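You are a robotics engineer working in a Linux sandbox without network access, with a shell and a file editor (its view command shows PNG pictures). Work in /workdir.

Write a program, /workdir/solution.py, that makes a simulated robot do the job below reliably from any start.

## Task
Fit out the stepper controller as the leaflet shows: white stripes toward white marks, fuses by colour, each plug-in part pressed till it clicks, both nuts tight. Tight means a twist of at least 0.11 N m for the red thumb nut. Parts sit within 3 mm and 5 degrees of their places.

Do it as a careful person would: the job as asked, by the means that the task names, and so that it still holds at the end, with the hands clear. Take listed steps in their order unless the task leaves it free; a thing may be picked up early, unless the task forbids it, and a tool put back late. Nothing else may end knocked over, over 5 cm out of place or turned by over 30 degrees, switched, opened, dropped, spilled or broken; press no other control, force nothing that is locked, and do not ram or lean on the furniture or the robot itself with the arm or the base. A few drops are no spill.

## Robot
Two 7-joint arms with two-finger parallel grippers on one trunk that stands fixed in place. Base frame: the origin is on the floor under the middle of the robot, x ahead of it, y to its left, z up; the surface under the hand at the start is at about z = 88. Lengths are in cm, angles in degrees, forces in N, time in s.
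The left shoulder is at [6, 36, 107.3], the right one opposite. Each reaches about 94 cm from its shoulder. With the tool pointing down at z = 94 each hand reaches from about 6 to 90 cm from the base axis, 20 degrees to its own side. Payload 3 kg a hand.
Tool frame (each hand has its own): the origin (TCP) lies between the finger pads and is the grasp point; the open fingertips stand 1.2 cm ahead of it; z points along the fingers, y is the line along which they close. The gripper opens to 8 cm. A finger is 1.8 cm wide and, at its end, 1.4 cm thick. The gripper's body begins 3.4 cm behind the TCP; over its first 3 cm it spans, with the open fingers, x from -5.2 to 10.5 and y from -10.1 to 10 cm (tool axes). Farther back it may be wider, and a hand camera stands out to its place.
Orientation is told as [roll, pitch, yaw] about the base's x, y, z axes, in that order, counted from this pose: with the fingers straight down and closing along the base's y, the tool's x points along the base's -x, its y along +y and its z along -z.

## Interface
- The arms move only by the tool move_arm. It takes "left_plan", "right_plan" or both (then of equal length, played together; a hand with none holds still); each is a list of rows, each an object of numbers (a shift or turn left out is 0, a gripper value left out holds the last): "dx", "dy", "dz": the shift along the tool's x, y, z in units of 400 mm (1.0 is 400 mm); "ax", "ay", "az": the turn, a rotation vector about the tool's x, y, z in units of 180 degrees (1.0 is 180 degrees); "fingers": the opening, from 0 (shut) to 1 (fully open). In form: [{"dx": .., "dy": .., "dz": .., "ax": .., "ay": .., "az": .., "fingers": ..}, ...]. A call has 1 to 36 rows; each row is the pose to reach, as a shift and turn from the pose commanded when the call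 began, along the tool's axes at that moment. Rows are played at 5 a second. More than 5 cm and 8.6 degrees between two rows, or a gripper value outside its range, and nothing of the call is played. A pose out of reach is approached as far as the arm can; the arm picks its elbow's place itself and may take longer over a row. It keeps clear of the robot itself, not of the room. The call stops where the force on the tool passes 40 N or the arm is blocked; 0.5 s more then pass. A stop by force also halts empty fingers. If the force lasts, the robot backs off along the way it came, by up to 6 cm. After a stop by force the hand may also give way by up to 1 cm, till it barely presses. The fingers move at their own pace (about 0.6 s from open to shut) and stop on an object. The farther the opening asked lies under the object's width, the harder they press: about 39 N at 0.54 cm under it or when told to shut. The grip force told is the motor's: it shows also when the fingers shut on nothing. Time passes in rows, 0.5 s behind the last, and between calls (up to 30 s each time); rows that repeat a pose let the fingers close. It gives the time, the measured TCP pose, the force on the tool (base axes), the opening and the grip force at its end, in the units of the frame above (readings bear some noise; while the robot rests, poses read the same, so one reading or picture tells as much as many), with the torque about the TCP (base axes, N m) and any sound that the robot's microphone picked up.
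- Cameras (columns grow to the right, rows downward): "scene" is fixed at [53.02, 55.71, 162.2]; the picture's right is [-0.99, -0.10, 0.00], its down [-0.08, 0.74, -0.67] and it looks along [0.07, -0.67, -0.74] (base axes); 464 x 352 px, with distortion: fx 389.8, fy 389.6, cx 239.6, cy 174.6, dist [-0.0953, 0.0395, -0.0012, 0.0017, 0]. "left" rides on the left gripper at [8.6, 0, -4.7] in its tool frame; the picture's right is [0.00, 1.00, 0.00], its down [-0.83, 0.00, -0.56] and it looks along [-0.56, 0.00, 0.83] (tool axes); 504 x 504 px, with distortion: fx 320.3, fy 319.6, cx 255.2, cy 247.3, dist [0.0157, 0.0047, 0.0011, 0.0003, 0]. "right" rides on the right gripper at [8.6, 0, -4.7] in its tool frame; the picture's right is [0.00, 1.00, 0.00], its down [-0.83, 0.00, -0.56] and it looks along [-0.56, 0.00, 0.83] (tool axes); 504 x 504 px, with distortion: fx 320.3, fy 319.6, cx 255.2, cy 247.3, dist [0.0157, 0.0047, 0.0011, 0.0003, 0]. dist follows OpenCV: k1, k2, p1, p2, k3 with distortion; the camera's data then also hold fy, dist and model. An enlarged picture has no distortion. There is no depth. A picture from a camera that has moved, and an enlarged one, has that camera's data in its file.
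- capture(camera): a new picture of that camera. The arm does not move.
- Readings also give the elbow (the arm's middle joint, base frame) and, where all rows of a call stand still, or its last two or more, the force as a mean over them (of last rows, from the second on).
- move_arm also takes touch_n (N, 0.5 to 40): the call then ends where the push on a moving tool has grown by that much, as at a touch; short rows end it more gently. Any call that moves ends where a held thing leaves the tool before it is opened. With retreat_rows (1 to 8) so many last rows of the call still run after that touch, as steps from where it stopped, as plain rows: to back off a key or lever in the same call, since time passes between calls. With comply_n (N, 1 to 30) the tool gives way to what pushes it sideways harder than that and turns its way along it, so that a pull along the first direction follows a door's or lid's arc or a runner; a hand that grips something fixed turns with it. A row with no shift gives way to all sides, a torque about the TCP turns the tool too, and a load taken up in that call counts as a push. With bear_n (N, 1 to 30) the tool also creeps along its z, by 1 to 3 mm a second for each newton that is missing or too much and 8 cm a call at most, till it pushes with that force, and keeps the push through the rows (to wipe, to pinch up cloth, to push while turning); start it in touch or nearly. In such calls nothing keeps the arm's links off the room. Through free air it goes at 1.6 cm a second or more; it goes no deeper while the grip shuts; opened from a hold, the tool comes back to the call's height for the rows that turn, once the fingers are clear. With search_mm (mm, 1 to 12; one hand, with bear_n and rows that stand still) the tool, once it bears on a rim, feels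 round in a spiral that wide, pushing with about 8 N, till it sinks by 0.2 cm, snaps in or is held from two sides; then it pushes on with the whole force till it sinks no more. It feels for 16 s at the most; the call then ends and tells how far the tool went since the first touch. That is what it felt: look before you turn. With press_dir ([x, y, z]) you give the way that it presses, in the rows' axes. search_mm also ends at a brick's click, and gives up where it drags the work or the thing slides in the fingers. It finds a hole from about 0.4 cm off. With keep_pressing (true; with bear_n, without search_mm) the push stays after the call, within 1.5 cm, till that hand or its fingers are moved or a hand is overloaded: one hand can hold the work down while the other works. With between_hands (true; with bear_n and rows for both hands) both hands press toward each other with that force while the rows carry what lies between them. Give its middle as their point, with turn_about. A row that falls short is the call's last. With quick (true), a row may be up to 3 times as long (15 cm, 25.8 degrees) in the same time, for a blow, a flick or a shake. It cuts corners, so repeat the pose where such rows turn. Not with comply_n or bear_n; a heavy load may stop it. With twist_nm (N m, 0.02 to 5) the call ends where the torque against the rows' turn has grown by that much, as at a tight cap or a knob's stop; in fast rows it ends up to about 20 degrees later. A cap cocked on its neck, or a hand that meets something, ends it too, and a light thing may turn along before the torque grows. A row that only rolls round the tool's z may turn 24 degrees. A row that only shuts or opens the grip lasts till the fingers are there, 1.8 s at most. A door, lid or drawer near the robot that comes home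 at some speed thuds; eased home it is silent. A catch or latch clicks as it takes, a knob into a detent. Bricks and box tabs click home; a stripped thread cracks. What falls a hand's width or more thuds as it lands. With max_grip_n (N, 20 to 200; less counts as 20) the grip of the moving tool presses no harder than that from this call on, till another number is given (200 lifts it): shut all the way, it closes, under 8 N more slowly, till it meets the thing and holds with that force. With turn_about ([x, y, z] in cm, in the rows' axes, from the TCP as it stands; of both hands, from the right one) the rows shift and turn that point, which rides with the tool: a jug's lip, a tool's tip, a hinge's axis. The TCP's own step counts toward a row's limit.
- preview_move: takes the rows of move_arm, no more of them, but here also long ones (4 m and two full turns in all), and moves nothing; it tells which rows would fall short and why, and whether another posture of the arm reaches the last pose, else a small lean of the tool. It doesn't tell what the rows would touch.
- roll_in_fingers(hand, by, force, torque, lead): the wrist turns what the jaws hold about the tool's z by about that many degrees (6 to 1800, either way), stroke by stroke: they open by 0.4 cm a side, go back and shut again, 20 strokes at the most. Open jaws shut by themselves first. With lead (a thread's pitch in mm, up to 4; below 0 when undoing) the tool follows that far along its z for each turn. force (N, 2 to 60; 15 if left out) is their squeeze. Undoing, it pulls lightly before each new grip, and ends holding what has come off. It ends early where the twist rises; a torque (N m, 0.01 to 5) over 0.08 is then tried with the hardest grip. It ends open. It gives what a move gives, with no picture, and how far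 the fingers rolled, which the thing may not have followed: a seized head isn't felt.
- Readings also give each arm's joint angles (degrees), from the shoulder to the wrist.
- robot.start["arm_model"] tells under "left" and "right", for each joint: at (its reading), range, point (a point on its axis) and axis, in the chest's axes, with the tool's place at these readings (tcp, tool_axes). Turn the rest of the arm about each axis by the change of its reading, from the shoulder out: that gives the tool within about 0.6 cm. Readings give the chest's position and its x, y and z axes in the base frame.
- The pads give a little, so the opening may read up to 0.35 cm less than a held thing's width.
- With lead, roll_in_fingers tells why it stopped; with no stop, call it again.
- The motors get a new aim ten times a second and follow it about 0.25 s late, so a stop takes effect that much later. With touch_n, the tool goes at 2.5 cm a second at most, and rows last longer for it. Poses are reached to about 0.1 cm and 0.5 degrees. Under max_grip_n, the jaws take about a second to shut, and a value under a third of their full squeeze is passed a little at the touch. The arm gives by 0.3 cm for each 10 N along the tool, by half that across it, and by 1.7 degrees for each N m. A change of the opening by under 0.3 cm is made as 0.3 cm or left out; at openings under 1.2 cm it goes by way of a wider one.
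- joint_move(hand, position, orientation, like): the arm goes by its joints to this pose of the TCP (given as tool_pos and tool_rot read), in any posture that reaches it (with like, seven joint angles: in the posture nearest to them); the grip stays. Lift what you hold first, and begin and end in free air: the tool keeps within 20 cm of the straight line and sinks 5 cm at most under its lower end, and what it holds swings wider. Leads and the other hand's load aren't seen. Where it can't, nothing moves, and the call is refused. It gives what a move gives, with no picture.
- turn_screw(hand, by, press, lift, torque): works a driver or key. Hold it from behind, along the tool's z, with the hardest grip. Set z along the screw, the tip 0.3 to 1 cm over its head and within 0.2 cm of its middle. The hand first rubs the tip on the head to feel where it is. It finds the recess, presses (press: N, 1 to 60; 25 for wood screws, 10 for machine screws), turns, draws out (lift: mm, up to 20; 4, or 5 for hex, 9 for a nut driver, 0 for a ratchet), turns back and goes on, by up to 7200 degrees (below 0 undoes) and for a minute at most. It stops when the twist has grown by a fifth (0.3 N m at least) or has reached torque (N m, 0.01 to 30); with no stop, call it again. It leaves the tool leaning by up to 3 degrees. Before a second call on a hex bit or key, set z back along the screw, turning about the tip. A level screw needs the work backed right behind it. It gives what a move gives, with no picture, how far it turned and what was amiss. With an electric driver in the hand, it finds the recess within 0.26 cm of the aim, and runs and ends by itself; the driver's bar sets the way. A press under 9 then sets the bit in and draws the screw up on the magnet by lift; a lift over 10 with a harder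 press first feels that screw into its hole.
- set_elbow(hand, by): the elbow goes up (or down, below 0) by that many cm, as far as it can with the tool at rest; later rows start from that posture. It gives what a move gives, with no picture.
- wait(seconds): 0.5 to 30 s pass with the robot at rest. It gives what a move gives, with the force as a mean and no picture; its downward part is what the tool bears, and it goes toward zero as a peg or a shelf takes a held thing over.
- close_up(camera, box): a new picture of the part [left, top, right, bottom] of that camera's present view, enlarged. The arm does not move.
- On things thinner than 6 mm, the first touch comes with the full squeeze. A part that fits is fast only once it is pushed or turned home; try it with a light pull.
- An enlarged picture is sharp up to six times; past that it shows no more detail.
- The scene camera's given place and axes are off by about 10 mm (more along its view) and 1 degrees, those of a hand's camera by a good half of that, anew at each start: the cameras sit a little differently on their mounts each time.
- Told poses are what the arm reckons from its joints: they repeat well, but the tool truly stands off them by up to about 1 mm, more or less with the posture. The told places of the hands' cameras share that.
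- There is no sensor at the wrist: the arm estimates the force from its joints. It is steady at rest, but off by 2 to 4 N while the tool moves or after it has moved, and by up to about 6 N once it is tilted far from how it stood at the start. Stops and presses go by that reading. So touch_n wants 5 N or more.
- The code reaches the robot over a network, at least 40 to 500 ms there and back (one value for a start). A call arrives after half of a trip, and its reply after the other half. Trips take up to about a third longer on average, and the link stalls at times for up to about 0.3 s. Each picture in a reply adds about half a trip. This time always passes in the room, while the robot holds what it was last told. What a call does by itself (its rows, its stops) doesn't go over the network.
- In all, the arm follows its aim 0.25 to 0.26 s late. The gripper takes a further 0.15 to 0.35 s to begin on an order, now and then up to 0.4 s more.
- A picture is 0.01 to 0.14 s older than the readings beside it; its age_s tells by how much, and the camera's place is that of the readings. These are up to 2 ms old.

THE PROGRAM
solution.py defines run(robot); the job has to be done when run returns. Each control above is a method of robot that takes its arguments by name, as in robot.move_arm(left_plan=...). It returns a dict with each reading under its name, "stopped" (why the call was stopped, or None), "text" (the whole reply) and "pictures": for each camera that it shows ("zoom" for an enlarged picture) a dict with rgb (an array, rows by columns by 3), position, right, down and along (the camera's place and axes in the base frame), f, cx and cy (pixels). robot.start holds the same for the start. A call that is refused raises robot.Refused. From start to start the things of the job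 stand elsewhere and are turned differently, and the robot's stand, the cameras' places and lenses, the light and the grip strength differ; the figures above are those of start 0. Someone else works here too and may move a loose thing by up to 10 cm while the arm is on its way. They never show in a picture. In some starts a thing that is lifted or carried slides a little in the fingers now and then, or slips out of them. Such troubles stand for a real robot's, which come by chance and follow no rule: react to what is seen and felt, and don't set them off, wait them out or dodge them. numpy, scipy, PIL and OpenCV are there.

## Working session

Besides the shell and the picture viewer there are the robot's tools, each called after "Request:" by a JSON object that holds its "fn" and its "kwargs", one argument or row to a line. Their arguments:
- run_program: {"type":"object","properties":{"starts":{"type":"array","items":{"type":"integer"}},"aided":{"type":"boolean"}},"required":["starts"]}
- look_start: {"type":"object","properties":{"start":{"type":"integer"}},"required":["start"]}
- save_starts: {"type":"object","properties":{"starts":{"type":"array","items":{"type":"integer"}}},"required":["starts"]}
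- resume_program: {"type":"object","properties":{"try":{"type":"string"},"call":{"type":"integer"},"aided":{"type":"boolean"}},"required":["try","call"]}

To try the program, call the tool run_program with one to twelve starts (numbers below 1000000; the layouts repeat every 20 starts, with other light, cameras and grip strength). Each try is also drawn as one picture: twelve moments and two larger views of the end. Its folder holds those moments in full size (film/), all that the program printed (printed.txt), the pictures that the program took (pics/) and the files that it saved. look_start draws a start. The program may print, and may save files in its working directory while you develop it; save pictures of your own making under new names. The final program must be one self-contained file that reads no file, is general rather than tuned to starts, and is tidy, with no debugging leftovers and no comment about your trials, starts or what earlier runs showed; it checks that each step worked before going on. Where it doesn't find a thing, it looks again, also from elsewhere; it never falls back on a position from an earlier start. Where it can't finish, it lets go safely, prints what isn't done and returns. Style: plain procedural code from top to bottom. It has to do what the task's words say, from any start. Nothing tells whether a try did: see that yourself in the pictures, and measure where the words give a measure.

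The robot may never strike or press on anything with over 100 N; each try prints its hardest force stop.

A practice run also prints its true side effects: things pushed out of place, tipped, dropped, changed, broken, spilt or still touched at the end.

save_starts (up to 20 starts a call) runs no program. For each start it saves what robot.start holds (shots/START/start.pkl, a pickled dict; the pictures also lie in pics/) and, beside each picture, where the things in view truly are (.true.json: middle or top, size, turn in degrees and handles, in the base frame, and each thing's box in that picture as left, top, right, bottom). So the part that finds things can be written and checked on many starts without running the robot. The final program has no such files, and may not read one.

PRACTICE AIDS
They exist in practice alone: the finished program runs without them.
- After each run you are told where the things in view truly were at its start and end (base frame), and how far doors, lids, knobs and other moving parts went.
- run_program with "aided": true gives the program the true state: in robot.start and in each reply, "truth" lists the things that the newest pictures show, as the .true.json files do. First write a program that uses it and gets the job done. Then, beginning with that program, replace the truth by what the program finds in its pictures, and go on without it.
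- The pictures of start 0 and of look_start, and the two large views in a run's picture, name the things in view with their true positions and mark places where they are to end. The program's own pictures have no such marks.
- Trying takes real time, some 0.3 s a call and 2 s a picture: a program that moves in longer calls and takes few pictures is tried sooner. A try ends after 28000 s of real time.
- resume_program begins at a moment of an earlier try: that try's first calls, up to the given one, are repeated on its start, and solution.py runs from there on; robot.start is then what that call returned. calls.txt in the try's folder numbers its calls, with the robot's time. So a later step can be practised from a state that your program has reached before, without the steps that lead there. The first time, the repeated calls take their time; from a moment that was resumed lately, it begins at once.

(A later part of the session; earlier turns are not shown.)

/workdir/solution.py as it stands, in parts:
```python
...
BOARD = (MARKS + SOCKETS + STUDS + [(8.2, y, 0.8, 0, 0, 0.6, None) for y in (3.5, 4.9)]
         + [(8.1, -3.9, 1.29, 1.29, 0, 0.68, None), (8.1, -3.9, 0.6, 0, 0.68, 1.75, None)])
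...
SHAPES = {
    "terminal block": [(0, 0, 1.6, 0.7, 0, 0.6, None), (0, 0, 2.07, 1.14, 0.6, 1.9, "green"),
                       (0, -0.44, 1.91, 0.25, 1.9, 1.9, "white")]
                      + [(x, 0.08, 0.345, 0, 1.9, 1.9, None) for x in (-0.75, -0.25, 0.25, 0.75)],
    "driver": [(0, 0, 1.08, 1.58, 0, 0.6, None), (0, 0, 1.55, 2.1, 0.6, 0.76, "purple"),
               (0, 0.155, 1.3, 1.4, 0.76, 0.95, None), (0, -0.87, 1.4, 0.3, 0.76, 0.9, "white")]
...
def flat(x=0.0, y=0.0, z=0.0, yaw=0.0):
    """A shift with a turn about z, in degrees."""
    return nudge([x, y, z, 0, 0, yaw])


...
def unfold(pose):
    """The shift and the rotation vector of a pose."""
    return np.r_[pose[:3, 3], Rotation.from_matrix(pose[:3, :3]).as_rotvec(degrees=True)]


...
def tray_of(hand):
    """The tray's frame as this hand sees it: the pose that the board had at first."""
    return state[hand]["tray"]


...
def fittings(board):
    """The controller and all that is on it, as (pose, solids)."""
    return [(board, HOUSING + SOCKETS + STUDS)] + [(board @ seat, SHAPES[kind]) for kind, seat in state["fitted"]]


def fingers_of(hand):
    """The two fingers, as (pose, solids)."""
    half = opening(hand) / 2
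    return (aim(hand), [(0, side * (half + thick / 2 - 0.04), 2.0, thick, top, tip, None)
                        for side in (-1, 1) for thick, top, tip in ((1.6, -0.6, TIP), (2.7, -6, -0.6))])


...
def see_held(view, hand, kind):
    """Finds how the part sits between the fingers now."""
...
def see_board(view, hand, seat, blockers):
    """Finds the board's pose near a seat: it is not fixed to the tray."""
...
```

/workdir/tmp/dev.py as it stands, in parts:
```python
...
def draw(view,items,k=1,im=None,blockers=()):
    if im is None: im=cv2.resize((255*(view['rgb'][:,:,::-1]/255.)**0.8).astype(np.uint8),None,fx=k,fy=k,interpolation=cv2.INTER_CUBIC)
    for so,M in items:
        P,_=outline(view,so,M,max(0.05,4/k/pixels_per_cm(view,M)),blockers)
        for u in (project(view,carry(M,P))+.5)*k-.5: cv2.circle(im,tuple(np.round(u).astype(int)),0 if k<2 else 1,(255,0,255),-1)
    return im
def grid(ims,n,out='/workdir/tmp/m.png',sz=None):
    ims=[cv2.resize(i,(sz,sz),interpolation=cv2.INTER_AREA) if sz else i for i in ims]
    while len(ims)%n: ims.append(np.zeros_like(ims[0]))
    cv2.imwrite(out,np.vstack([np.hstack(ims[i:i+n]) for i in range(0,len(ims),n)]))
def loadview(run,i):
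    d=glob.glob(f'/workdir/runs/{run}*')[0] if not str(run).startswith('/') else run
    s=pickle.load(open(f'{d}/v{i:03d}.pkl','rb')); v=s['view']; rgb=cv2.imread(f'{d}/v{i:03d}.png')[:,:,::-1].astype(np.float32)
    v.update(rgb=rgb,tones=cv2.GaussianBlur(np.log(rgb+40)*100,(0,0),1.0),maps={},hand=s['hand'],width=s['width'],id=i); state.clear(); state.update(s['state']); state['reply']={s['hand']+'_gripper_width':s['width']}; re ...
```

Request:
{"fn": "run_program", "kwargs": {
  "starts": [11,0]
}}

```text
start 11: the program ran to its end; ended at 1048 s after 347 calls; force stops 0; side effects: none; picture: runs/013_start11/film.png
truly, at the start (base frame, cm): controller base middle [57.0, 3.8, 94.6], turned -92.0 degrees; white pillar middle [62.6, 26.2, 91.9], turned -92.0 degrees; white pillar middle [61.0, -19.0, 91.9], turned -92.0 degrees; fan bridge middle [68.0, 3.4, 91.9], turned -92.0 degrees; purple motor driver middle [52.6, 17.3, 91.4], turned -92.0 degrees; green terminal block middle [57.2, 17.2, 91.4], turned -92.0 degrees; purple motor driver middle [52.8, 21.9, 91.4], turned -2.0 degrees; green terminal block middle [57.4, 21.8, 91.4], turned -92.0 degrees; purple motor driver middle [53.0, 26.5, 91.4], turned -92.0 degrees; green terminal block middle [57.6, 26.4, 91.4], turned -2.0 degrees; purple motor driver middle [53.1, 31.1, 91.4], turned 178.0 degrees; green terminal block middle [57.7, 31.0, 91.4], turned -92.0 degrees; red fuse middle [51.5, -14.0, 91.4], turned -92.0 degrees; blue fuse middle [51.4, -18.6, 91.4], turned -92.0 degrees; yellow fuse middle [51.7, -9.4, 91.4], turned -92.0 degrees; orange relay middle [56.3, -9.6, 91.5], turned -92.0 degrees
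truly, at the end (base frame, cm): controller base middle [56.2, 3.7, 94.6], turned -89.0 degrees; white pillar middle [56.2, 11.7, 95.7], turned -88.0 degrees; white pillar middle [56.6, -4.3, 95.7], turned -89.0 degrees; fan bridge middle [56.4, 3.7, 97.9], turned -89.0 degrees; purple motor driver middle [52.7, 17.3, 91.4], turned -92.0 degrees; green terminal block middle [60.6, -1.3, 95.3], turned -88.0 degrees; purple motor driver middle [52.8, 21.9, 91.4], turned -2.0 degrees; green terminal block middle [60.6, 2.1, 95.3], turned -88.0 degrees; purple motor driver middle [53.0, 26.5, 91.4], turned -92.0 degrees; green terminal block middle [60.5, 5.5, 95.3], turned -88.0 degrees; purple motor driver middle [53.1, 31.1, 91.4], turned 178.0 degrees; green terminal block middle [60.4, 8.9, 95.3], turned -88.0 degrees; blue fuse middle [52.1, 8.0, 95.3], turned -88.0 degrees; yellow fuse middle [52.2, 5.0, 95.3], turned -89.0 degrees; orange relay middle [52.3, 1.8, 95.5], turned -89.0 degrees; orange relay middle [52.3, -1.4, 95.5], turned -89.0 degrees
0) from (22.55,-0.02,-3.76|-0.0,0.0,-0.0) to (-7.98,-0.98,3.30|0.0,0.0,3.8)
[v096] m nut 0.90 (22.57,-0.20,-3.77|-0.0,0.0,-0.0)
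[v097] held 0.69 (0.00,0.00,0.00|0.0,-0.0,-0.0) 0.71 (0.01,0.01,0.01|-0.0,0.1,0.0)  board 0.23 (0.04,-0.70,-0.01|-0.1,0.1,3.7)
    c318 move l touch_n=5 [-8.02 -0.92  5.39] F [-1.5, 0.4, -0.3] Tz -0.03 w 1.5 | stopped in row 3 (left hand): the force on the tool changed by as much as was asked
    c319 move l bear_n=4 [-8.02 -0.92  5.39] F [-2.6, 1.0, 3.7] Tz -0.01 w 1.5 | 
nut height 0.4894531914849125
    c320 roll l by=1800 force=15 torque=0.16 lead=0.8 [-7.79 -1.12  5.17] F [-0.9, 0.4, 0.8] Tz -0.14 w 2.53 |  fingers rolled: 1020.0 strokes: 7
nut height 0.26907057118121713
[v098]     c322 roll l by=1800 force=15 torque=0.16 lead=0.8 [-7.95 -0.93  5.06] F [-0.7, 1.7, 0.1] Tz 0.04 w 2.53 |  fingers rolled: 910.0 strokes: 6
nut height 0.15454875987737182
[v099]     c324 roll l by=1800 force=15 torque=0.16 lead=0.8 [-8.09 -1.25  5.  ] F [-2.1, -0.1, -1.2] Tz -0.1 w 2.55 | the twist at the wrist rose to the torque asked for fingers rolled: 249.0 strokes: 4 stopped: the twist at the wrist rose to the torque asked for
nut height 0.10030223390981519
[v100] fitted nut True 0.12
== nut [8.  0.3] call 327 t=1258
  plan right hold (0.00,0.00,1.60|0.0,0.0,180.0) from (27.13,-0.02,-3.74|-0.0,0.0,-0.0) to (8.00,0.11,3.30|0.0,0.0,3.7)
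[v101] m nut 0.91 (27.21,0.01,-3.78|-0.0,0.0,-0.0)
[v102] held 0.70 (0.00,-0.00,0.00|-0.0,-0.0,0.0) 0.70 (-0.03,-0.00,0.04|-0.0,-0.3,-0.0)  board 0.54 (0.05,-0.71,0.02|0.0,0.0,3.7)
    c337 move r touch_n=5 [7.99 0.12 5.35] F [0.9, 0.1, 2.9] Tz 0.06 w 1.41 | stopped in row 3 (right hand): the force on the tool changed by as much as was asked
    c338 move r bear_n=4 [7.99 0.11 5.35] F [0.3, -0.4, 5.1] Tz 0.06 w 1.41 | 
nut height 0.4322470168290522
    c339 roll r by=1800 force=15 torque=0.16 lead=0.8 [ 7.99 -0.06  5.15] F [0.5, -0.5, 2.7] Tz 0.05 w 2.43 |  fingers rolled: 1060.0 strokes: 7
nut height 0.23231945554782385
[v103]     c341 roll r by=1800 force=15 torque=0.16 lead=0.8 [7.99 0.07 5.  ] F [0.0, 1.1, 2.3] Tz 0.07 w 2.43 |  fingers rolled: 900.0 strokes: 6
nut height 0.08735956854887661
[v104]     c343 roll r by=1800 force=15 torque=0.16 lead=0.8 [ 7.97 -0.1   4.97] F [-0.9, 0.5, 0.8] Tz 0.13 w 2.45 | the twist at the wrist rose to the torque asked for fingers rolled: 223.0 strokes: 4 stopped: the twist at the wrist rose to the torque asked for
nut height 0.053640775816063524
[v105] fitted nut True 0.06

start 0: the program ran to its end; ended at 1150 s after 335 calls; force stops 0; side effects: none; picture: runs/013_start0/film.png
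truly, at the start (base frame, cm): controller base middle [62.9, -2.1, 94.6], turned -92.0 degrees; white pillar middle [68.5, 20.3, 91.9], turned -92.0 degrees; white pillar middle [67.0, -24.9, 91.9], turned -92.0 degrees; fan bridge middle [73.9, -2.5, 91.9], turned -92.0 degrees; purple motor driver middle [58.6, 11.4, 91.4], turned -92.0 degrees; green terminal block middle [63.2, 11.3, 91.4], turned -92.0 degrees; purple motor driver middle [58.7, 16.0, 91.4], turned -2.0 degrees; green terminal block middle [63.3, 15.9, 91.4], turned -92.0 degrees; purple motor driver middle [58.9, 20.6, 91.4], turned -92.0 degrees; green terminal block middle [63.5, 20.5, 91.4], turned -2.0 degrees; purple motor driver middle [59.0, 25.2, 91.4], turned 178.0 degrees; green terminal block middle [63.6, 25.0, 91.4], turned -92.0 degrees; red fuse middle [57.5, -20.0, 91.4], turned -92.0 degrees; blue fuse middle [57.3, -24.6, 91.4], turned -92.0 degrees; yellow fuse middle [57.6, -15.4, 91.4], turned -92.0 degrees; orange relay middle [62.2, -15.5, 91.5], turned -92.0 degrees
truly, at the end (base frame, cm): controller base middle [62.6, -2.0, 94.6], turned -93.0 degrees; white pillar middle [63.2, 5.9, 95.7], turned -93.0 degrees; white pillar middle [62.5, -10.0, 95.7], turned -93.0 degrees; fan bridge middle [62.8, -2.0, 97.9], turned -93.0 degrees; purple motor driver middle [58.6, 11.4, 91.4], turned -92.0 degrees; green terminal block middle [66.7, -7.3, 95.3], turned -93.0 degrees; purple motor driver middle [58.7, 16.0, 91.4], turned -2.0 degrees; green terminal block middle [66.8, -3.9, 95.3], turned -92.0 degrees; purple motor driver middle [58.9, 20.6, 91.4], turned -92.0 degrees; green terminal block middle [67.0, -0.5, 95.3], turned -93.0 degrees; purple motor driver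 middle [59.1, 25.2, 91.4], turned 178.0 degrees; green terminal block middle [67.2, 2.9, 95.3], turned -92.0 degrees; red fuse middle [59.0, 5.5, 95.3], turned -93.0 degrees; blue fuse middle [58.8, 2.6, 95.3], turned -94.0 degrees; yellow fuse middle [58.7, -0.4, 95.3], turned -94.0 degrees; orange relay middle [58.5, -3.6, 95.5], turned -93.0 degrees
78|-0.0,0.0,0.0) to (-8.09,0.10,3.30|0.0,0.0,-0.5)
[v093] m nut 0.94 (22.59,-0.04,-3.77|-0.0,-0.0,0.0)
[v094] held 0.23 (-0.00,0.00,0.00|0.0,0.0,0.0) 0.65 (0.06,0.08,-0.09|-0.0,0.4,-0.0) SLID board 0.43 (-0.17,-0.38,0.04|0.1,-0.0,-0.5)
    c307 move r touch_n=5 [-8.15  0.06  5.5 ] F [-0.3, 1.8, -0.3] Tz -0.07 w 1.5 | stopped in row 2 (right hand): the force on the tool changed by as much as was asked
    c308 move r bear_n=4 [-8.15  0.06  5.5 ] F [-1.0, 0.9, 3.2] Tz -0.05 w 1.5 | 
nut height 0.47100206544243406
    c309 roll r by=1800 force=15 torque=0.16 lead=0.8 [-8.14  0.02  5.31] F [1.1, -0.6, -1.3] Tz 0.03 w 2.53 |  fingers rolled: 1050.0 strokes: 7
nut height 0.28089151642259935
[v095]     c311 roll r by=1800 force=15 torque=0.16 lead=0.8 [-8.14  0.07  5.15] F [1.0, 0.9, 0.7] Tz 0.02 w 2.53 |  fingers rolled: 900.0 strokes: 6
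nut height 0.12106207184325513
[v096]     c313 roll r by=1800 force=15 torque=0.16 lead=0.8 [-8.13  0.03  5.18] F [1.5, 1.2, -0.1] Tz -0.01 w 2.52 | the twist at the wrist rose to the torque asked for fingers rolled: 223.0 strokes: 4 stopped: the twist at the wrist rose to the torque asked for
nut height 0.14555014411926948
[v097] fitted nut True 0.16
== nut [8.  0.3] call 316 t=1326
  plan right hold (0.00,0.00,1.60|0.0,0.0,180.0) from (27.21,0.04,-3.80|0.0,-0.0,0.0) to (7.83,-0.14,3.30|0.0,0.0,-0.5)
[v098] m nut 0.92 (27.19,-0.01,-3.78|-0.0,-0.0,0.0)
[v099] held 0.41 (0.00,0.00,0.00|0.0,0.0,-0.0) 0.64 (-0.00,0.08,-0.00|-0.0,-0.1,-0.0) SLID board 0.55 (-0.18,-0.23,0.03|0.2,-0.1,-0.8)
    c325 move r touch_n=5 [ 7.79 -0.    5.41] F [-1.0, 1.0, -1.6] Tz 0.17 w 1.5 | stopped in row 2 (right hand): the force on the tool changed by as much as was asked
    c326 move r bear_n=4 [ 7.79 -0.    5.41] F [-2.5, -0.1, 4.0] Tz 0.17 w 1.5 | 
nut height 0.4647078176263051
    c327 roll r by=1800 force=15 torque=0.16 lead=0.8 [ 7.87 -0.1   5.17] F [0.1, 0.4, -2.1] Tz 0.0 w 2.53 |  fingers rolled: 1060.0 strokes: 7
nut height 0.22446337826718832
[v100]     c329 roll r by=1800 force=15 torque=0.16 lead=0.8 [ 7.9  -0.07  4.95] F [-0.4, -1.0, -1.0] Tz -0.07 w 2.53 |  fingers rolled: 900.0 strokes: 6
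nut height 0.005460960857320174
[v101]     c331 roll r by=1800 force=15 torque=0.16 lead=0.8 [ 7.89 -0.13  4.95] F [0.9, 0.9, 0.3] Tz 0.06 w 2.44 | the twist at the wrist rose to the torque asked for fingers rolled: 224.0 strokes: 4 stopped: the twist at the wrist rose to the torque asked for
nut height 0.007179045189218414
[v102] fitted nut True -0.0
```

```bash
cd /workdir; grep -v '^m \|^  plan' runs/013_start11/printed.txt | sed -e 's/it sank and bears again, or is held from two sides/sank/; s/stopped in row [0-9]* ([a-z]* hand): //; s/the [a-z]* tool went since the first touch/went/; s/ Tz [-0-9.]*//' | cut -c1-200 | awk '/== driver/{d=1} /== red/{d=0} !d' | head -120
```

```text
[v001] [v002] [v003] [v004] [v005] [v006] [v007]   CAL right (-0.20,0.39,-0.54|-0.2,0.5,0.0) (56.93,3.75,94.21|-0.0,-0.0,-92.2) t=38
[v008] [v009] [v010] [v011] [v012] [v013]   CAL left (-0.24,0.34,-0.05|0.2,1.1,-0.0) (57.06,3.83,94.09|-0.0,-0.0,-91.7) t=76
[v014] m bridge 0.08 (-1.20,10.45,-2.95|0.0,0.0,-5.0)
[v015] m relay 0.05 (-3.85,12.48,-3.72|0.0,0.0,51.3)
[v016] m pillar 0.10 (7.56,10.68,-3.77|0.0,0.0,0.0)
[v017] m relay 0.70 (17.97,-0.02,-3.75|0.0,0.0,1.2)
[v018] m pillar 0.03 (15.51,9.80,-3.73|-0.0,-0.0,-0.0)
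[v019] m nut 0.74 (27.13,-0.02,-3.74|-0.0,0.0,-0.0)
[v020] m pillar 0.77 (22.56,5.07,-3.81|0.0,0.0,-0.0)
[v021] m terminal block 0.58 (-22.62,-0.02,-3.71|0.0,-0.0,89.9)
[v022] m pillar 0.67 (-22.63,5.08,-3.80|0.0,-0.0,0.0)
[v023] m terminal block 0.60 (-13.42,-0.00,-3.76|0.0,0.0,0.1)
[v024] == terminal block [5.1 4.4] call 44 t=138
[v025] m terminal block 0.74 (-13.38,-0.05,-3.80|0.0,-0.0,0.1)
[v026] held 0.28 (0.00,0.00,-0.00|0.0,-0.0,0.0) 0.31 (-0.03,0.02,0.02|-0.2,0.1,0.3)  board 0.66 (0.03,-0.04,0.01|-0.0,0.0,0.0)
    c54 move l bear_n=10 [5.09 4.4  2.48] F [-4.7, 2.4, 10.2] w 1.1 | 
    c55 move l bear_n=18 [5.08 4.37 2.36] F [-7.7, 4.8, 18.0] w 1.1 |  heard: snap
fitted terminal block True -0.01
== terminal block [1.7 4.4] call 57 t=176
[v027] m terminal block 0.74 (-17.95,-0.03,-3.77|-0.0,0.0,0.2)
[v028] held 0.35 (0.00,0.00,0.00|0.0,0.0,-0.0) 0.38 (-0.03,0.02,0.05|-0.1,-0.1,0.2)  board 0.69 (0.03,-0.01,0.01|-0.0,0.0,0.0)
    c67 move l bear_n=10 [1.74 4.4  2.4 ] F [-2.5, 1.0, 9.0] w 1.1 | 
    c68 move l bear_n=18 [1.75 4.37 2.29] F [-5.2, 3.0, 17.9] w 1.1 |  heard: snap
fitted terminal block True -0.02
== terminal block [-1.7  4.4] call 70 t=211
[v029] m terminal block 0.71 (-22.61,-0.05,-3.70|-0.0,-0.0,90.2)
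[v030] held 0.29 (0.00,-0.00,0.00|0.0,0.0,-0.0) 0.38 (-0.20,0.01,0.10|-0.1,1.6,0.3)  board 0.58 (0.04,-0.02,-0.01|-0.0,0.1,-0.0)
    c80 move l bear_n=10 [-1.61  4.41  2.45] F [-2.4, 1.5, 10.1] w 1.1 | 
    c81 move l bear_n=18 [-1.64  4.39  2.33] F [-5.9, 3.7, 16.9] w 1.1 |  heard: snap
fitted terminal block True 0.04
== terminal block [-5.1  4.4] call 83 t=248
[v031] m terminal block 0.69 (-27.22,-0.01,-3.74|-0.0,0.0,0.1)
[v032] held 0.33 (0.00,-0.00,0.00|0.0,0.0,-0.0) 0.35 (-0.01,0.02,-0.00|-0.0,0.4,0.2)  board 0.60 (0.04,0.00,0.01|-0.0,0.1,0.1)
    c93 move l bear_n=10 [-5.03  4.37  2.47] F [-6.4, 2.2, 10.3] w 1.1 | 
    c94 move l bear_n=18 [-5.03  4.37  2.46] F [-8.9, 3.7, 18.2] w 1.1 | 
    c95 move l bear_n=25 [-5.03  4.37  2.45] F [-9.1, 3.3, 25.0] w 1.1 | 
    c96 move l bear_n=30 [-5.05  4.38  2.34] F [-12.4, 6.3, 29.5] w 1.1 |  heard: snap
fitted terminal block True 0.02
== knob [ 8.1 -3.9] call 98 t=295
[v033] m knob 0.88 (27.24,-4.86,-3.83|0.0,-0.0,-0.0)
[v034] held 0.61 (0.00,0.00,0.00|0.0,-0.0,0.0) 0.72 (-0.05,0.01,0.06|-0.0,0.2,-0.0)  board 0.74 (-0.00,-0.01,0.02|-0.0,0.0,-0.2)
    c108 move l bear_n=10 [ 8.15 -3.92  2.6 ] F [-3.9, 2.8, 9.5] w 1.71 | 
    c109 move l bear_n=18 [ 8.16 -3.91  2.59] F [-6.7, 5.5, 19.3] w 1.71 | 
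    c110 move l bear_n=25 [ 8.16 -3.92  2.48] F [-8.2, 6.7, 25.0] w 1.71 |  heard: snap
fitted knob True -0.06
== module [-8.   3.9] call 112 t=333
[v035] m module 0.68 (-27.15,5.54,-3.79|0.0,-0.0,0.4)
[v036] held 0.34 (-0.00,0.00,0.00|0.0,0.0,-0.0) 0.40 (-0.07,0.01,0.04|-0.0,0.7,0.0)  board 0.47 (0.04,0.10,-0.02|0.0,0.1,-0.0)
    c122 move l bear_n=10 [-7.94  4.29  2.92] F [-4.2, -0.6, 11.4] w 1.86 | 
    c123 move l bear_n=18 [-7.94  4.28  2.91] F [-7.0, 1.0, 19.0] w 1.86 | 
    c124 move l bear_n=18 search_mm=3 [-8.02  4.04  2.72] F [-0.8, -0.5, 0.9] w 1.86 | sank went: [-0.24, 0.08, -0.17]
    c125 move l bear_n=25 [-8.02  4.15  2.43] F [-7.4, 4.8, 25.1] w 1.88 |  heard: snap
fitted module True 0.03
== red fuse [-7.4 -3.9] call 187 t=503
[v077] m red fuse 0.90 (18.09,-4.63,-3.66|-0.0,-0.0,0.0)
[v078] held 0.43 (0.00,0.00,0.00|0.0,0.0,-0.0) 0.52 (0.02,0.01,0.01|0.0,2.2,-0.0)  board 0.67 (-0.04,-0.21,0.03|0.0,0.0,1.2)
    c198 move r bear_n=10 [-7.4  -4.29  2.84] F [-0.5, -0.5, 8.5] w 0.42 | 
    c199 move r bear_n=18 [-7.39 -4.29  2.83] F [-3.0, -3.7, 17.7] w 0.42 | 
    c200 move r bear_n=18 search_mm=3 [-7.29 -4.3   2.3 ] F [-2.9, 0.4, 2.8] w 0.42 | sank went: [-0.01, -0.09, -0.54] heard: snap
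fitted red fuse True 0.07
== blue fuse [-4.4 -3.9] call 202 t=566
[v079] m blue fuse 0.86 (22.61,-4.82,-3.70|-0.0,0.0,0.3)
[v080] held 0.49 (-0.00,-0.00,0.00|-0.0,0.0,-0.0) 0.54 (-0.10,-0.00,0.08|-0.0,1.6,-0.0)  board 0.59 (-0.11,-0.17,0.02|0.0,0.1,1.1)
    c213 move l bear_n=10 [-4.43 -4.24  2.75] F [-4.7, 1.7, 9.9] w 0.42 | 
    c214 move l bear_n=18 [-4.42 -4.23  2.71] F [-7.5, 4.0, 18.5] w 0.42 | 
    c215 move l bear_n=18 search_mm=3 [-4.53 -4.82  2.57] F [-9.1, -0.7, 10.6] w 0.42 |  went: [-0.61, 0.13, -0.14]
    c216 move l bear_n=25 [-4.53 -4.8   2.24] F [-14.0, 1.1, 23.9] w 0.44 |  heard: snap
fitted blue fuse True 0.01
== yellow fuse [-1.4 -3.9] call 218 t=667
[v081] m yellow fuse 0.86 (13.43,-4.66,-3.73|-0.0,-0.0,-0.2)
[v082] held 0.43 (-0.00,0.00,0.00|0.0,0.0,-0.0) 0.52 (-0.00,0.00,0.04|-0.0,2.8,-0.0)  board 0.63 (-0.21,-0.65,0.00|0.1,0.0,2.8)
    c229 move r bear_n=10 [-1.48 -4.62  2.81] F [-1.8, -0.8, 9.3] w 0.42 | 
    c230 move r bear_n=18 [-1.48 -4.62  2.81] F [-4.0, -2.9, 17.1] w 0.42 | 
    c231 move r bear_n=18 search_mm=3 [-1.12 -4.72  2.57] F [0.4, 1.5, 2.4] w 0.42 | sank went: [-0.14, -0.36, -0.23]
    c232 move r bear_n=25 [-1.15 -4.73  2.27] F [-7.3, -4.9, 26.4] w 0.42 |  heard: snap
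fitted yellow fuse True 0.07
== relay [ 1.8 -3.9] call 234 t=730
[v083] m relay 0.77 (13.34,-0.05,-3.82|0.0,-0.0,0.8)
[v084] held 0.46 (0.00,0.00,0.00|0.0,-0.0,-0.0) 0.66 (0.15,0.00,-0.06|0.0,2.2,-0.1) SLID board 0.60 (-0.03,-0.73,0.01|0.1,-0.0,3.5)
    c244 move r bear_n=10 [ 2.24 -4.51  2.94] F [-2.3, -1.1, 9.8] w 1.84 | 
    c245 move r bear_n=18 [ 2.23 -4.52  2.81] F [-4.4, -3.0, 17.7] w 1.84 | 
    c246 move r bear_n=25 [ 2.22 -4.49  2.48] F [-6.5, -4.5, 24.7] w 1.84 |  heard: snap
fitted relay True -0.06
== relay [ 5.  -3.9] call 248 t=776
[v085] m relay 0.83 (17.96,-0.03,-3.83|0.0,0.0,0.2)
    c254 move r  [17.94 -0.01  6.52] F [-1.0, 0.6, 0.1] w 0.0 | the held thing left the tool
TROUBLE the right hand did not get where it was sent
[v086] [v087] m relay 0.73 (18.08,0.05,-3.76|0.0,-0.0,0.7)
[v088] m relay 0.83 (18.07,0.04,-3.84|0.0,-0.0,-0.2)
[v089] held 0.06 (0.00,0.00,0.00|-0.0,-0.0,-0.0) 0.77 (0.18,0.00,-0.25|0.0,2.9,-0.1) SLID board 0.55 (0.04,-0.68,-0.00|0.0,-0.0,3.7)
    c268 move r bear_n=10 [ 5.37 -4.23  2.99] F [0.5, 0.9, 9.9] w 1.84 | 
    c269 move r bear_n=18 [ 5.4  -4.23  2.81] F [-2.8, -1.3, 19.0] w 1.84 | 
    c270 move r bear_n=25 [ 5.38 -4.24  2.58] F [-4.3, -2.9, 25.4] w 1.84 |  heard: snap
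fitted relay True -0.06
== pillar [8.  0.3] call 272 t=838
[v090] m pillar 0.80 (22.54,5.04,-3.83|0.0,0.0,-0.0)
[v091] held 0.41 (0.00,0.00,-0.00|0.0,-0.0,-0.0) 0.65 (-0.01,0.00,0.06|0.0,0.2,-0.0) SLID board 0.56 (0.02,-0.68,0.01|-0.0,-0.0,3.7)
    c282 move r bear_n=6 [7.95 0.16 2.96] F [-2.0, -1.1, 6.3] w 1.31 | 
fitted pillar True -0.0
== pillar [-8.   0.3] call 284 t=868
[v092] m pillar 0.87 (-22.58,5.06,-3.76|-0.0,0.0,0.0)
[v093] held 0.52 (-0.00,0.00,0.00|0.0,0.0,0.0) 0.71 (-0.03,0.02,-0.02|-0.1,0.2,0.0) SLID board 0.49 (0.02,-0.68,0.03|0.0,0.0,3.7)
    c295 move l bear_n=6 [-7.97 -0.9   3.1 ] F [-4.5, 2.6, 7.6] w 1.31 | 
fitted pillar True 0.05
== bridge [0.  0.3] call 297 t=905
[v094] m bridge 0.56 (0.05,11.11,-2.97|-0.0,0.0,0.1)
[v095] held 0.36 (-0.00,0.00,-0.00|0.0,0.0,-0.0) 0.59 (-0.04,0.01,-0.02|-0.1,0.5,0.1) SLID board 0.31 (0.02,-0.75,0.02|0.0,0.0,3.8)
    c307 move l bear_n=6 [ 3.46 -0.21  4.81] F [-3.0, 1.4, 5.9] w 2.91 | 
fitted bridge True 0.02
== nut [-8.   0.3] call 309 t=950
[v096] m nut 0.90 (22.57,-0.20,-3.77|-0.0,0.0,-0.0)
[v097] held 0.69 (0.00,0.00,0.00|0.0,-0.0,-0.0) 0.71 (0.01,0.01,0.01|-0.0,0.1,0.0)  board 0.23 (0.04,-0.70,-0.01|-0.1,0.1,3.7)
    c318 move l touch_n=5 [-8.02 -0.92  5.39] F [-1.5, 0.4, -0.3] w 1.5 | the force on the tool changed by as much as was asked
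    c319 move l bear_n=4 [-8.02 -0.92  5.39] F [-2.6, 1.0, 3.7] w 1.5 | 
nut height 0.4894531914849125
    c320 roll l by=1800 force=15 torque=0.16 lead=0.8 [-7.79 -1.12  5.17] F [-0.9, 0.4, 0.8] w 2.53 |  fingers rolled: 1020.0 strokes: 7
nut height 0.26907057118121713
[v098]     c322 roll l by=1800 force=15 torque=0.16 lead=0.8 [-7.95 -0.93  5.06] F [-0.7, 1.7, 0.1] w 2.53 |  fingers rolled: 910.0 strokes: 6
nut height 0.15454875987737182
[v099]     c324 roll l by=1800 force=15 torque=0.16 lead=0.8 [-8.09 -1.25  5.  ] F [-2.1, -0.1, -1.2] w 2.55 | the twist at the wrist rose to the torque asked for fingers rolled: 249.0 strokes: 4 stop
```

View /workdir/runs/013_start11/film.png

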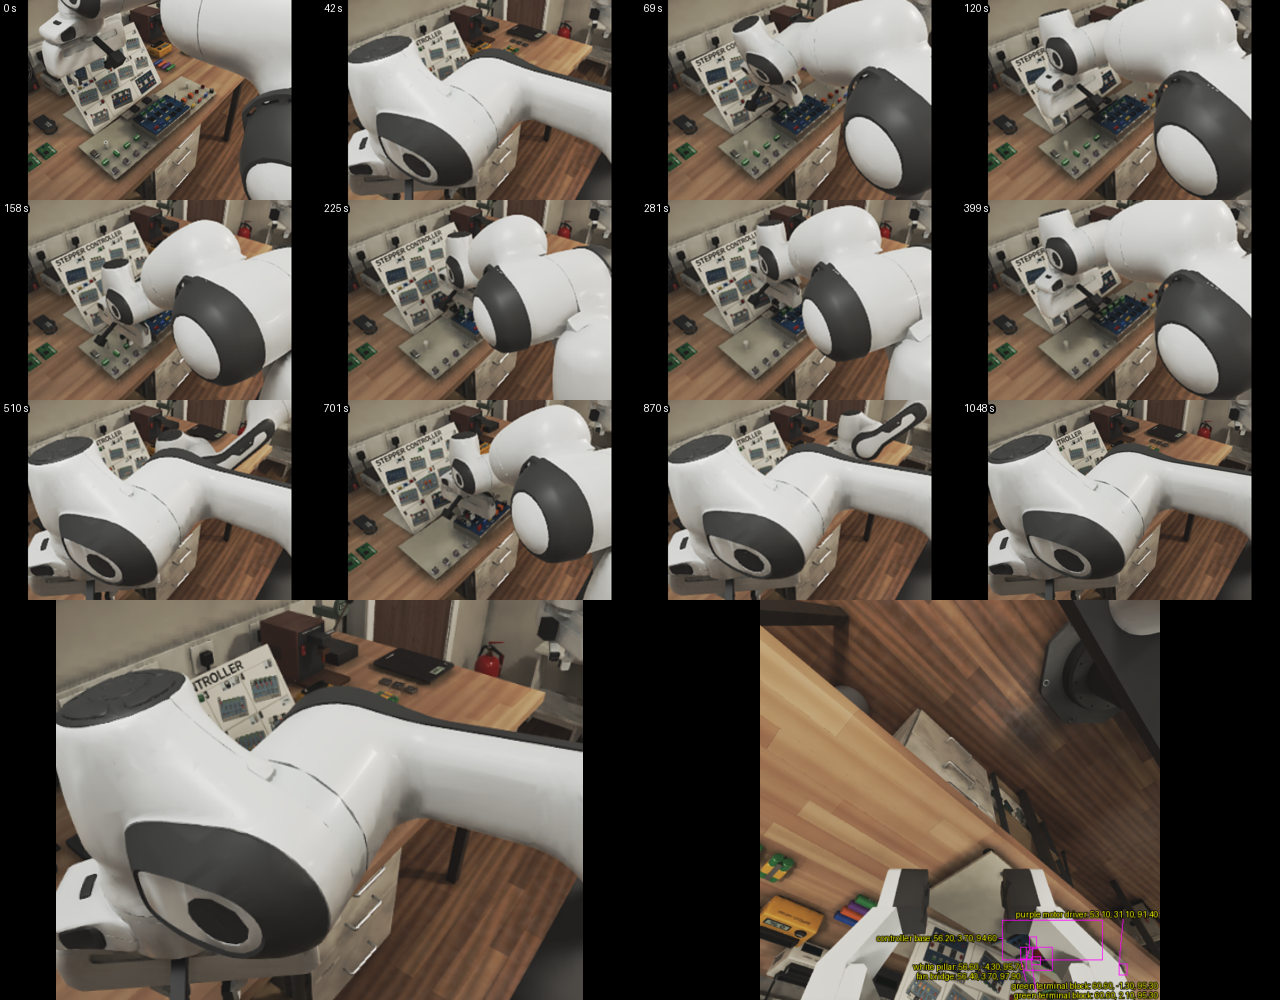

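```bash
cd /workdir && ls -l --time-style=full-iso runs/013_start11/v001.png runs/013_start11/v105.png runs/013_start0/v001.png runs/013_start0/v102.png solution.py | awk '{print $7,$9}'; grep 'm driver' runs/013_start11/printed.txt | head -8;  grep 'm driver' runs/013_start0/printed.txt | head -5; cat > tmp/t3.py <<'E'
exec(open('/workdir/tmp/dev.py').read())
ims=[]
for i,kind,seat in ((36,'module',flat(-8,3.9,.1)),(78,'red fuse',flat(-7.4,-3.9,.1)),(80,'blue fuse',flat(-4.4,-3.9,.1))):
    v=loadview('013_start11',i); hand=v['hand']
    m,f,l=see_held(v,hand,kind); p=f; fg=fingers_of(hand)
    sc,b=see_board(v,hand,seat,[(p,SHAPES[kind])])
    print(i,kind,m,sc,'part in seat frame',unfold(inv(b@seat)@p),unfold(inv(tray_of(hand))@b))
    im=draw(v,[(SHAPES[kind],p)],1.8,blockers=[fg]); ims.append(draw(v,[(BOARD,b)],1.8,im,[fg,(p,SHAPES[kind])]+fittings(b)[1:]))
v=loadview('013_start11',21); ims.append(draw(v,[],1.8))
grid(ims,2)
E
rm -f tmp/m.png; python3 tmp/t3.py
```

```text
12:17:01.034046135 runs/013_start0/v001.png
12:44:26.414046135 runs/013_start0/v102.png
12:16:59.754046135 runs/013_start11/v001.png
12:43:37.914046135 runs/013_start11/v105.png
12:16:27.366046135 solution.py
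m driver 0.35 (-13.43,-4.62,-3.74|0.0,0.0,-0.1)
[v037] [v038] [v039] [v040] [v041] [v042] [v043] m driver 0.22 (-17.99,-4.61,-3.75|0.0,-0.0,90.1)
[v044] [v045] m driver 0.33 (-18.00,-4.61,-3.76|0.0,0.0,89.7)
m driver 0.34 (-13.39,-4.60,-3.80|-0.0,0.0,0.0)
[v047] [v048] [v049] [v050] [v051] [v052] [v053] [v054] [v055] m driver 0.32 (-18.00,-4.61,-3.76|0.0,0.0,89.9)
m driver 0.37 (-13.41,-4.62,-3.76|-0.0,0.0,0.1)
[v057] [v058] [v059] [v060] [v061] [v062] [v063] [v064] [v065] m driver 0.34 (-18.00,-4.61,-3.78|0.0,0.0,90.5)
m driver 0.34 (-13.39,-4.62,-3.79|0.0,0.0,-0.1)
m driver 0.33 (-27.24,-4.61,-3.76|-0.0,-0.0,-90.7)
m driver 0.29 (-22.62,-4.62,-3.76|-0.0,-0.0,0.9)
m driver 0.37 (-13.42,-4.62,-3.80|-0.0,-0.0,1.6)
m driver 0.30 (-18.03,-4.62,-3.72|0.0,-0.0,90.1)
[v037] [v038] [v039] [v040] [v041] [v042] [v043] m driver 0.27 (-22.62,-4.62,-3.77|-0.0,-0.0,-0.3)
36 module [np.float64(0.3402387855313924), np.float64(0.39957383737797186)] 0.47034092159580676 part in seat frame [-0.031 -0.023  5.138 -0.109 -0.239 -0.17 ] [ 0.043  0.099 -0.018  0.027  0.067 -0.002]
78 red fuse [np.float64(0.4282719353517369), np.float64(0.5162442169943566)] 0.6726847923922862 part in seat frame [ 0.021  0.625  5.045 -0.067  0.05  -1.472] [-0.042 -0.21   0.034  0.03   0.01   1.242]
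80 blue fuse [np.float64(0.4901155403219551), np.float64(0.5430597409036079)] 0.5949891564400825 part in seat frame [ 0.042  0.061  5.087 -0.412  0.004 -0.116] [-0.106 -0.175  0.02   0.028  0.135  1.125]
```

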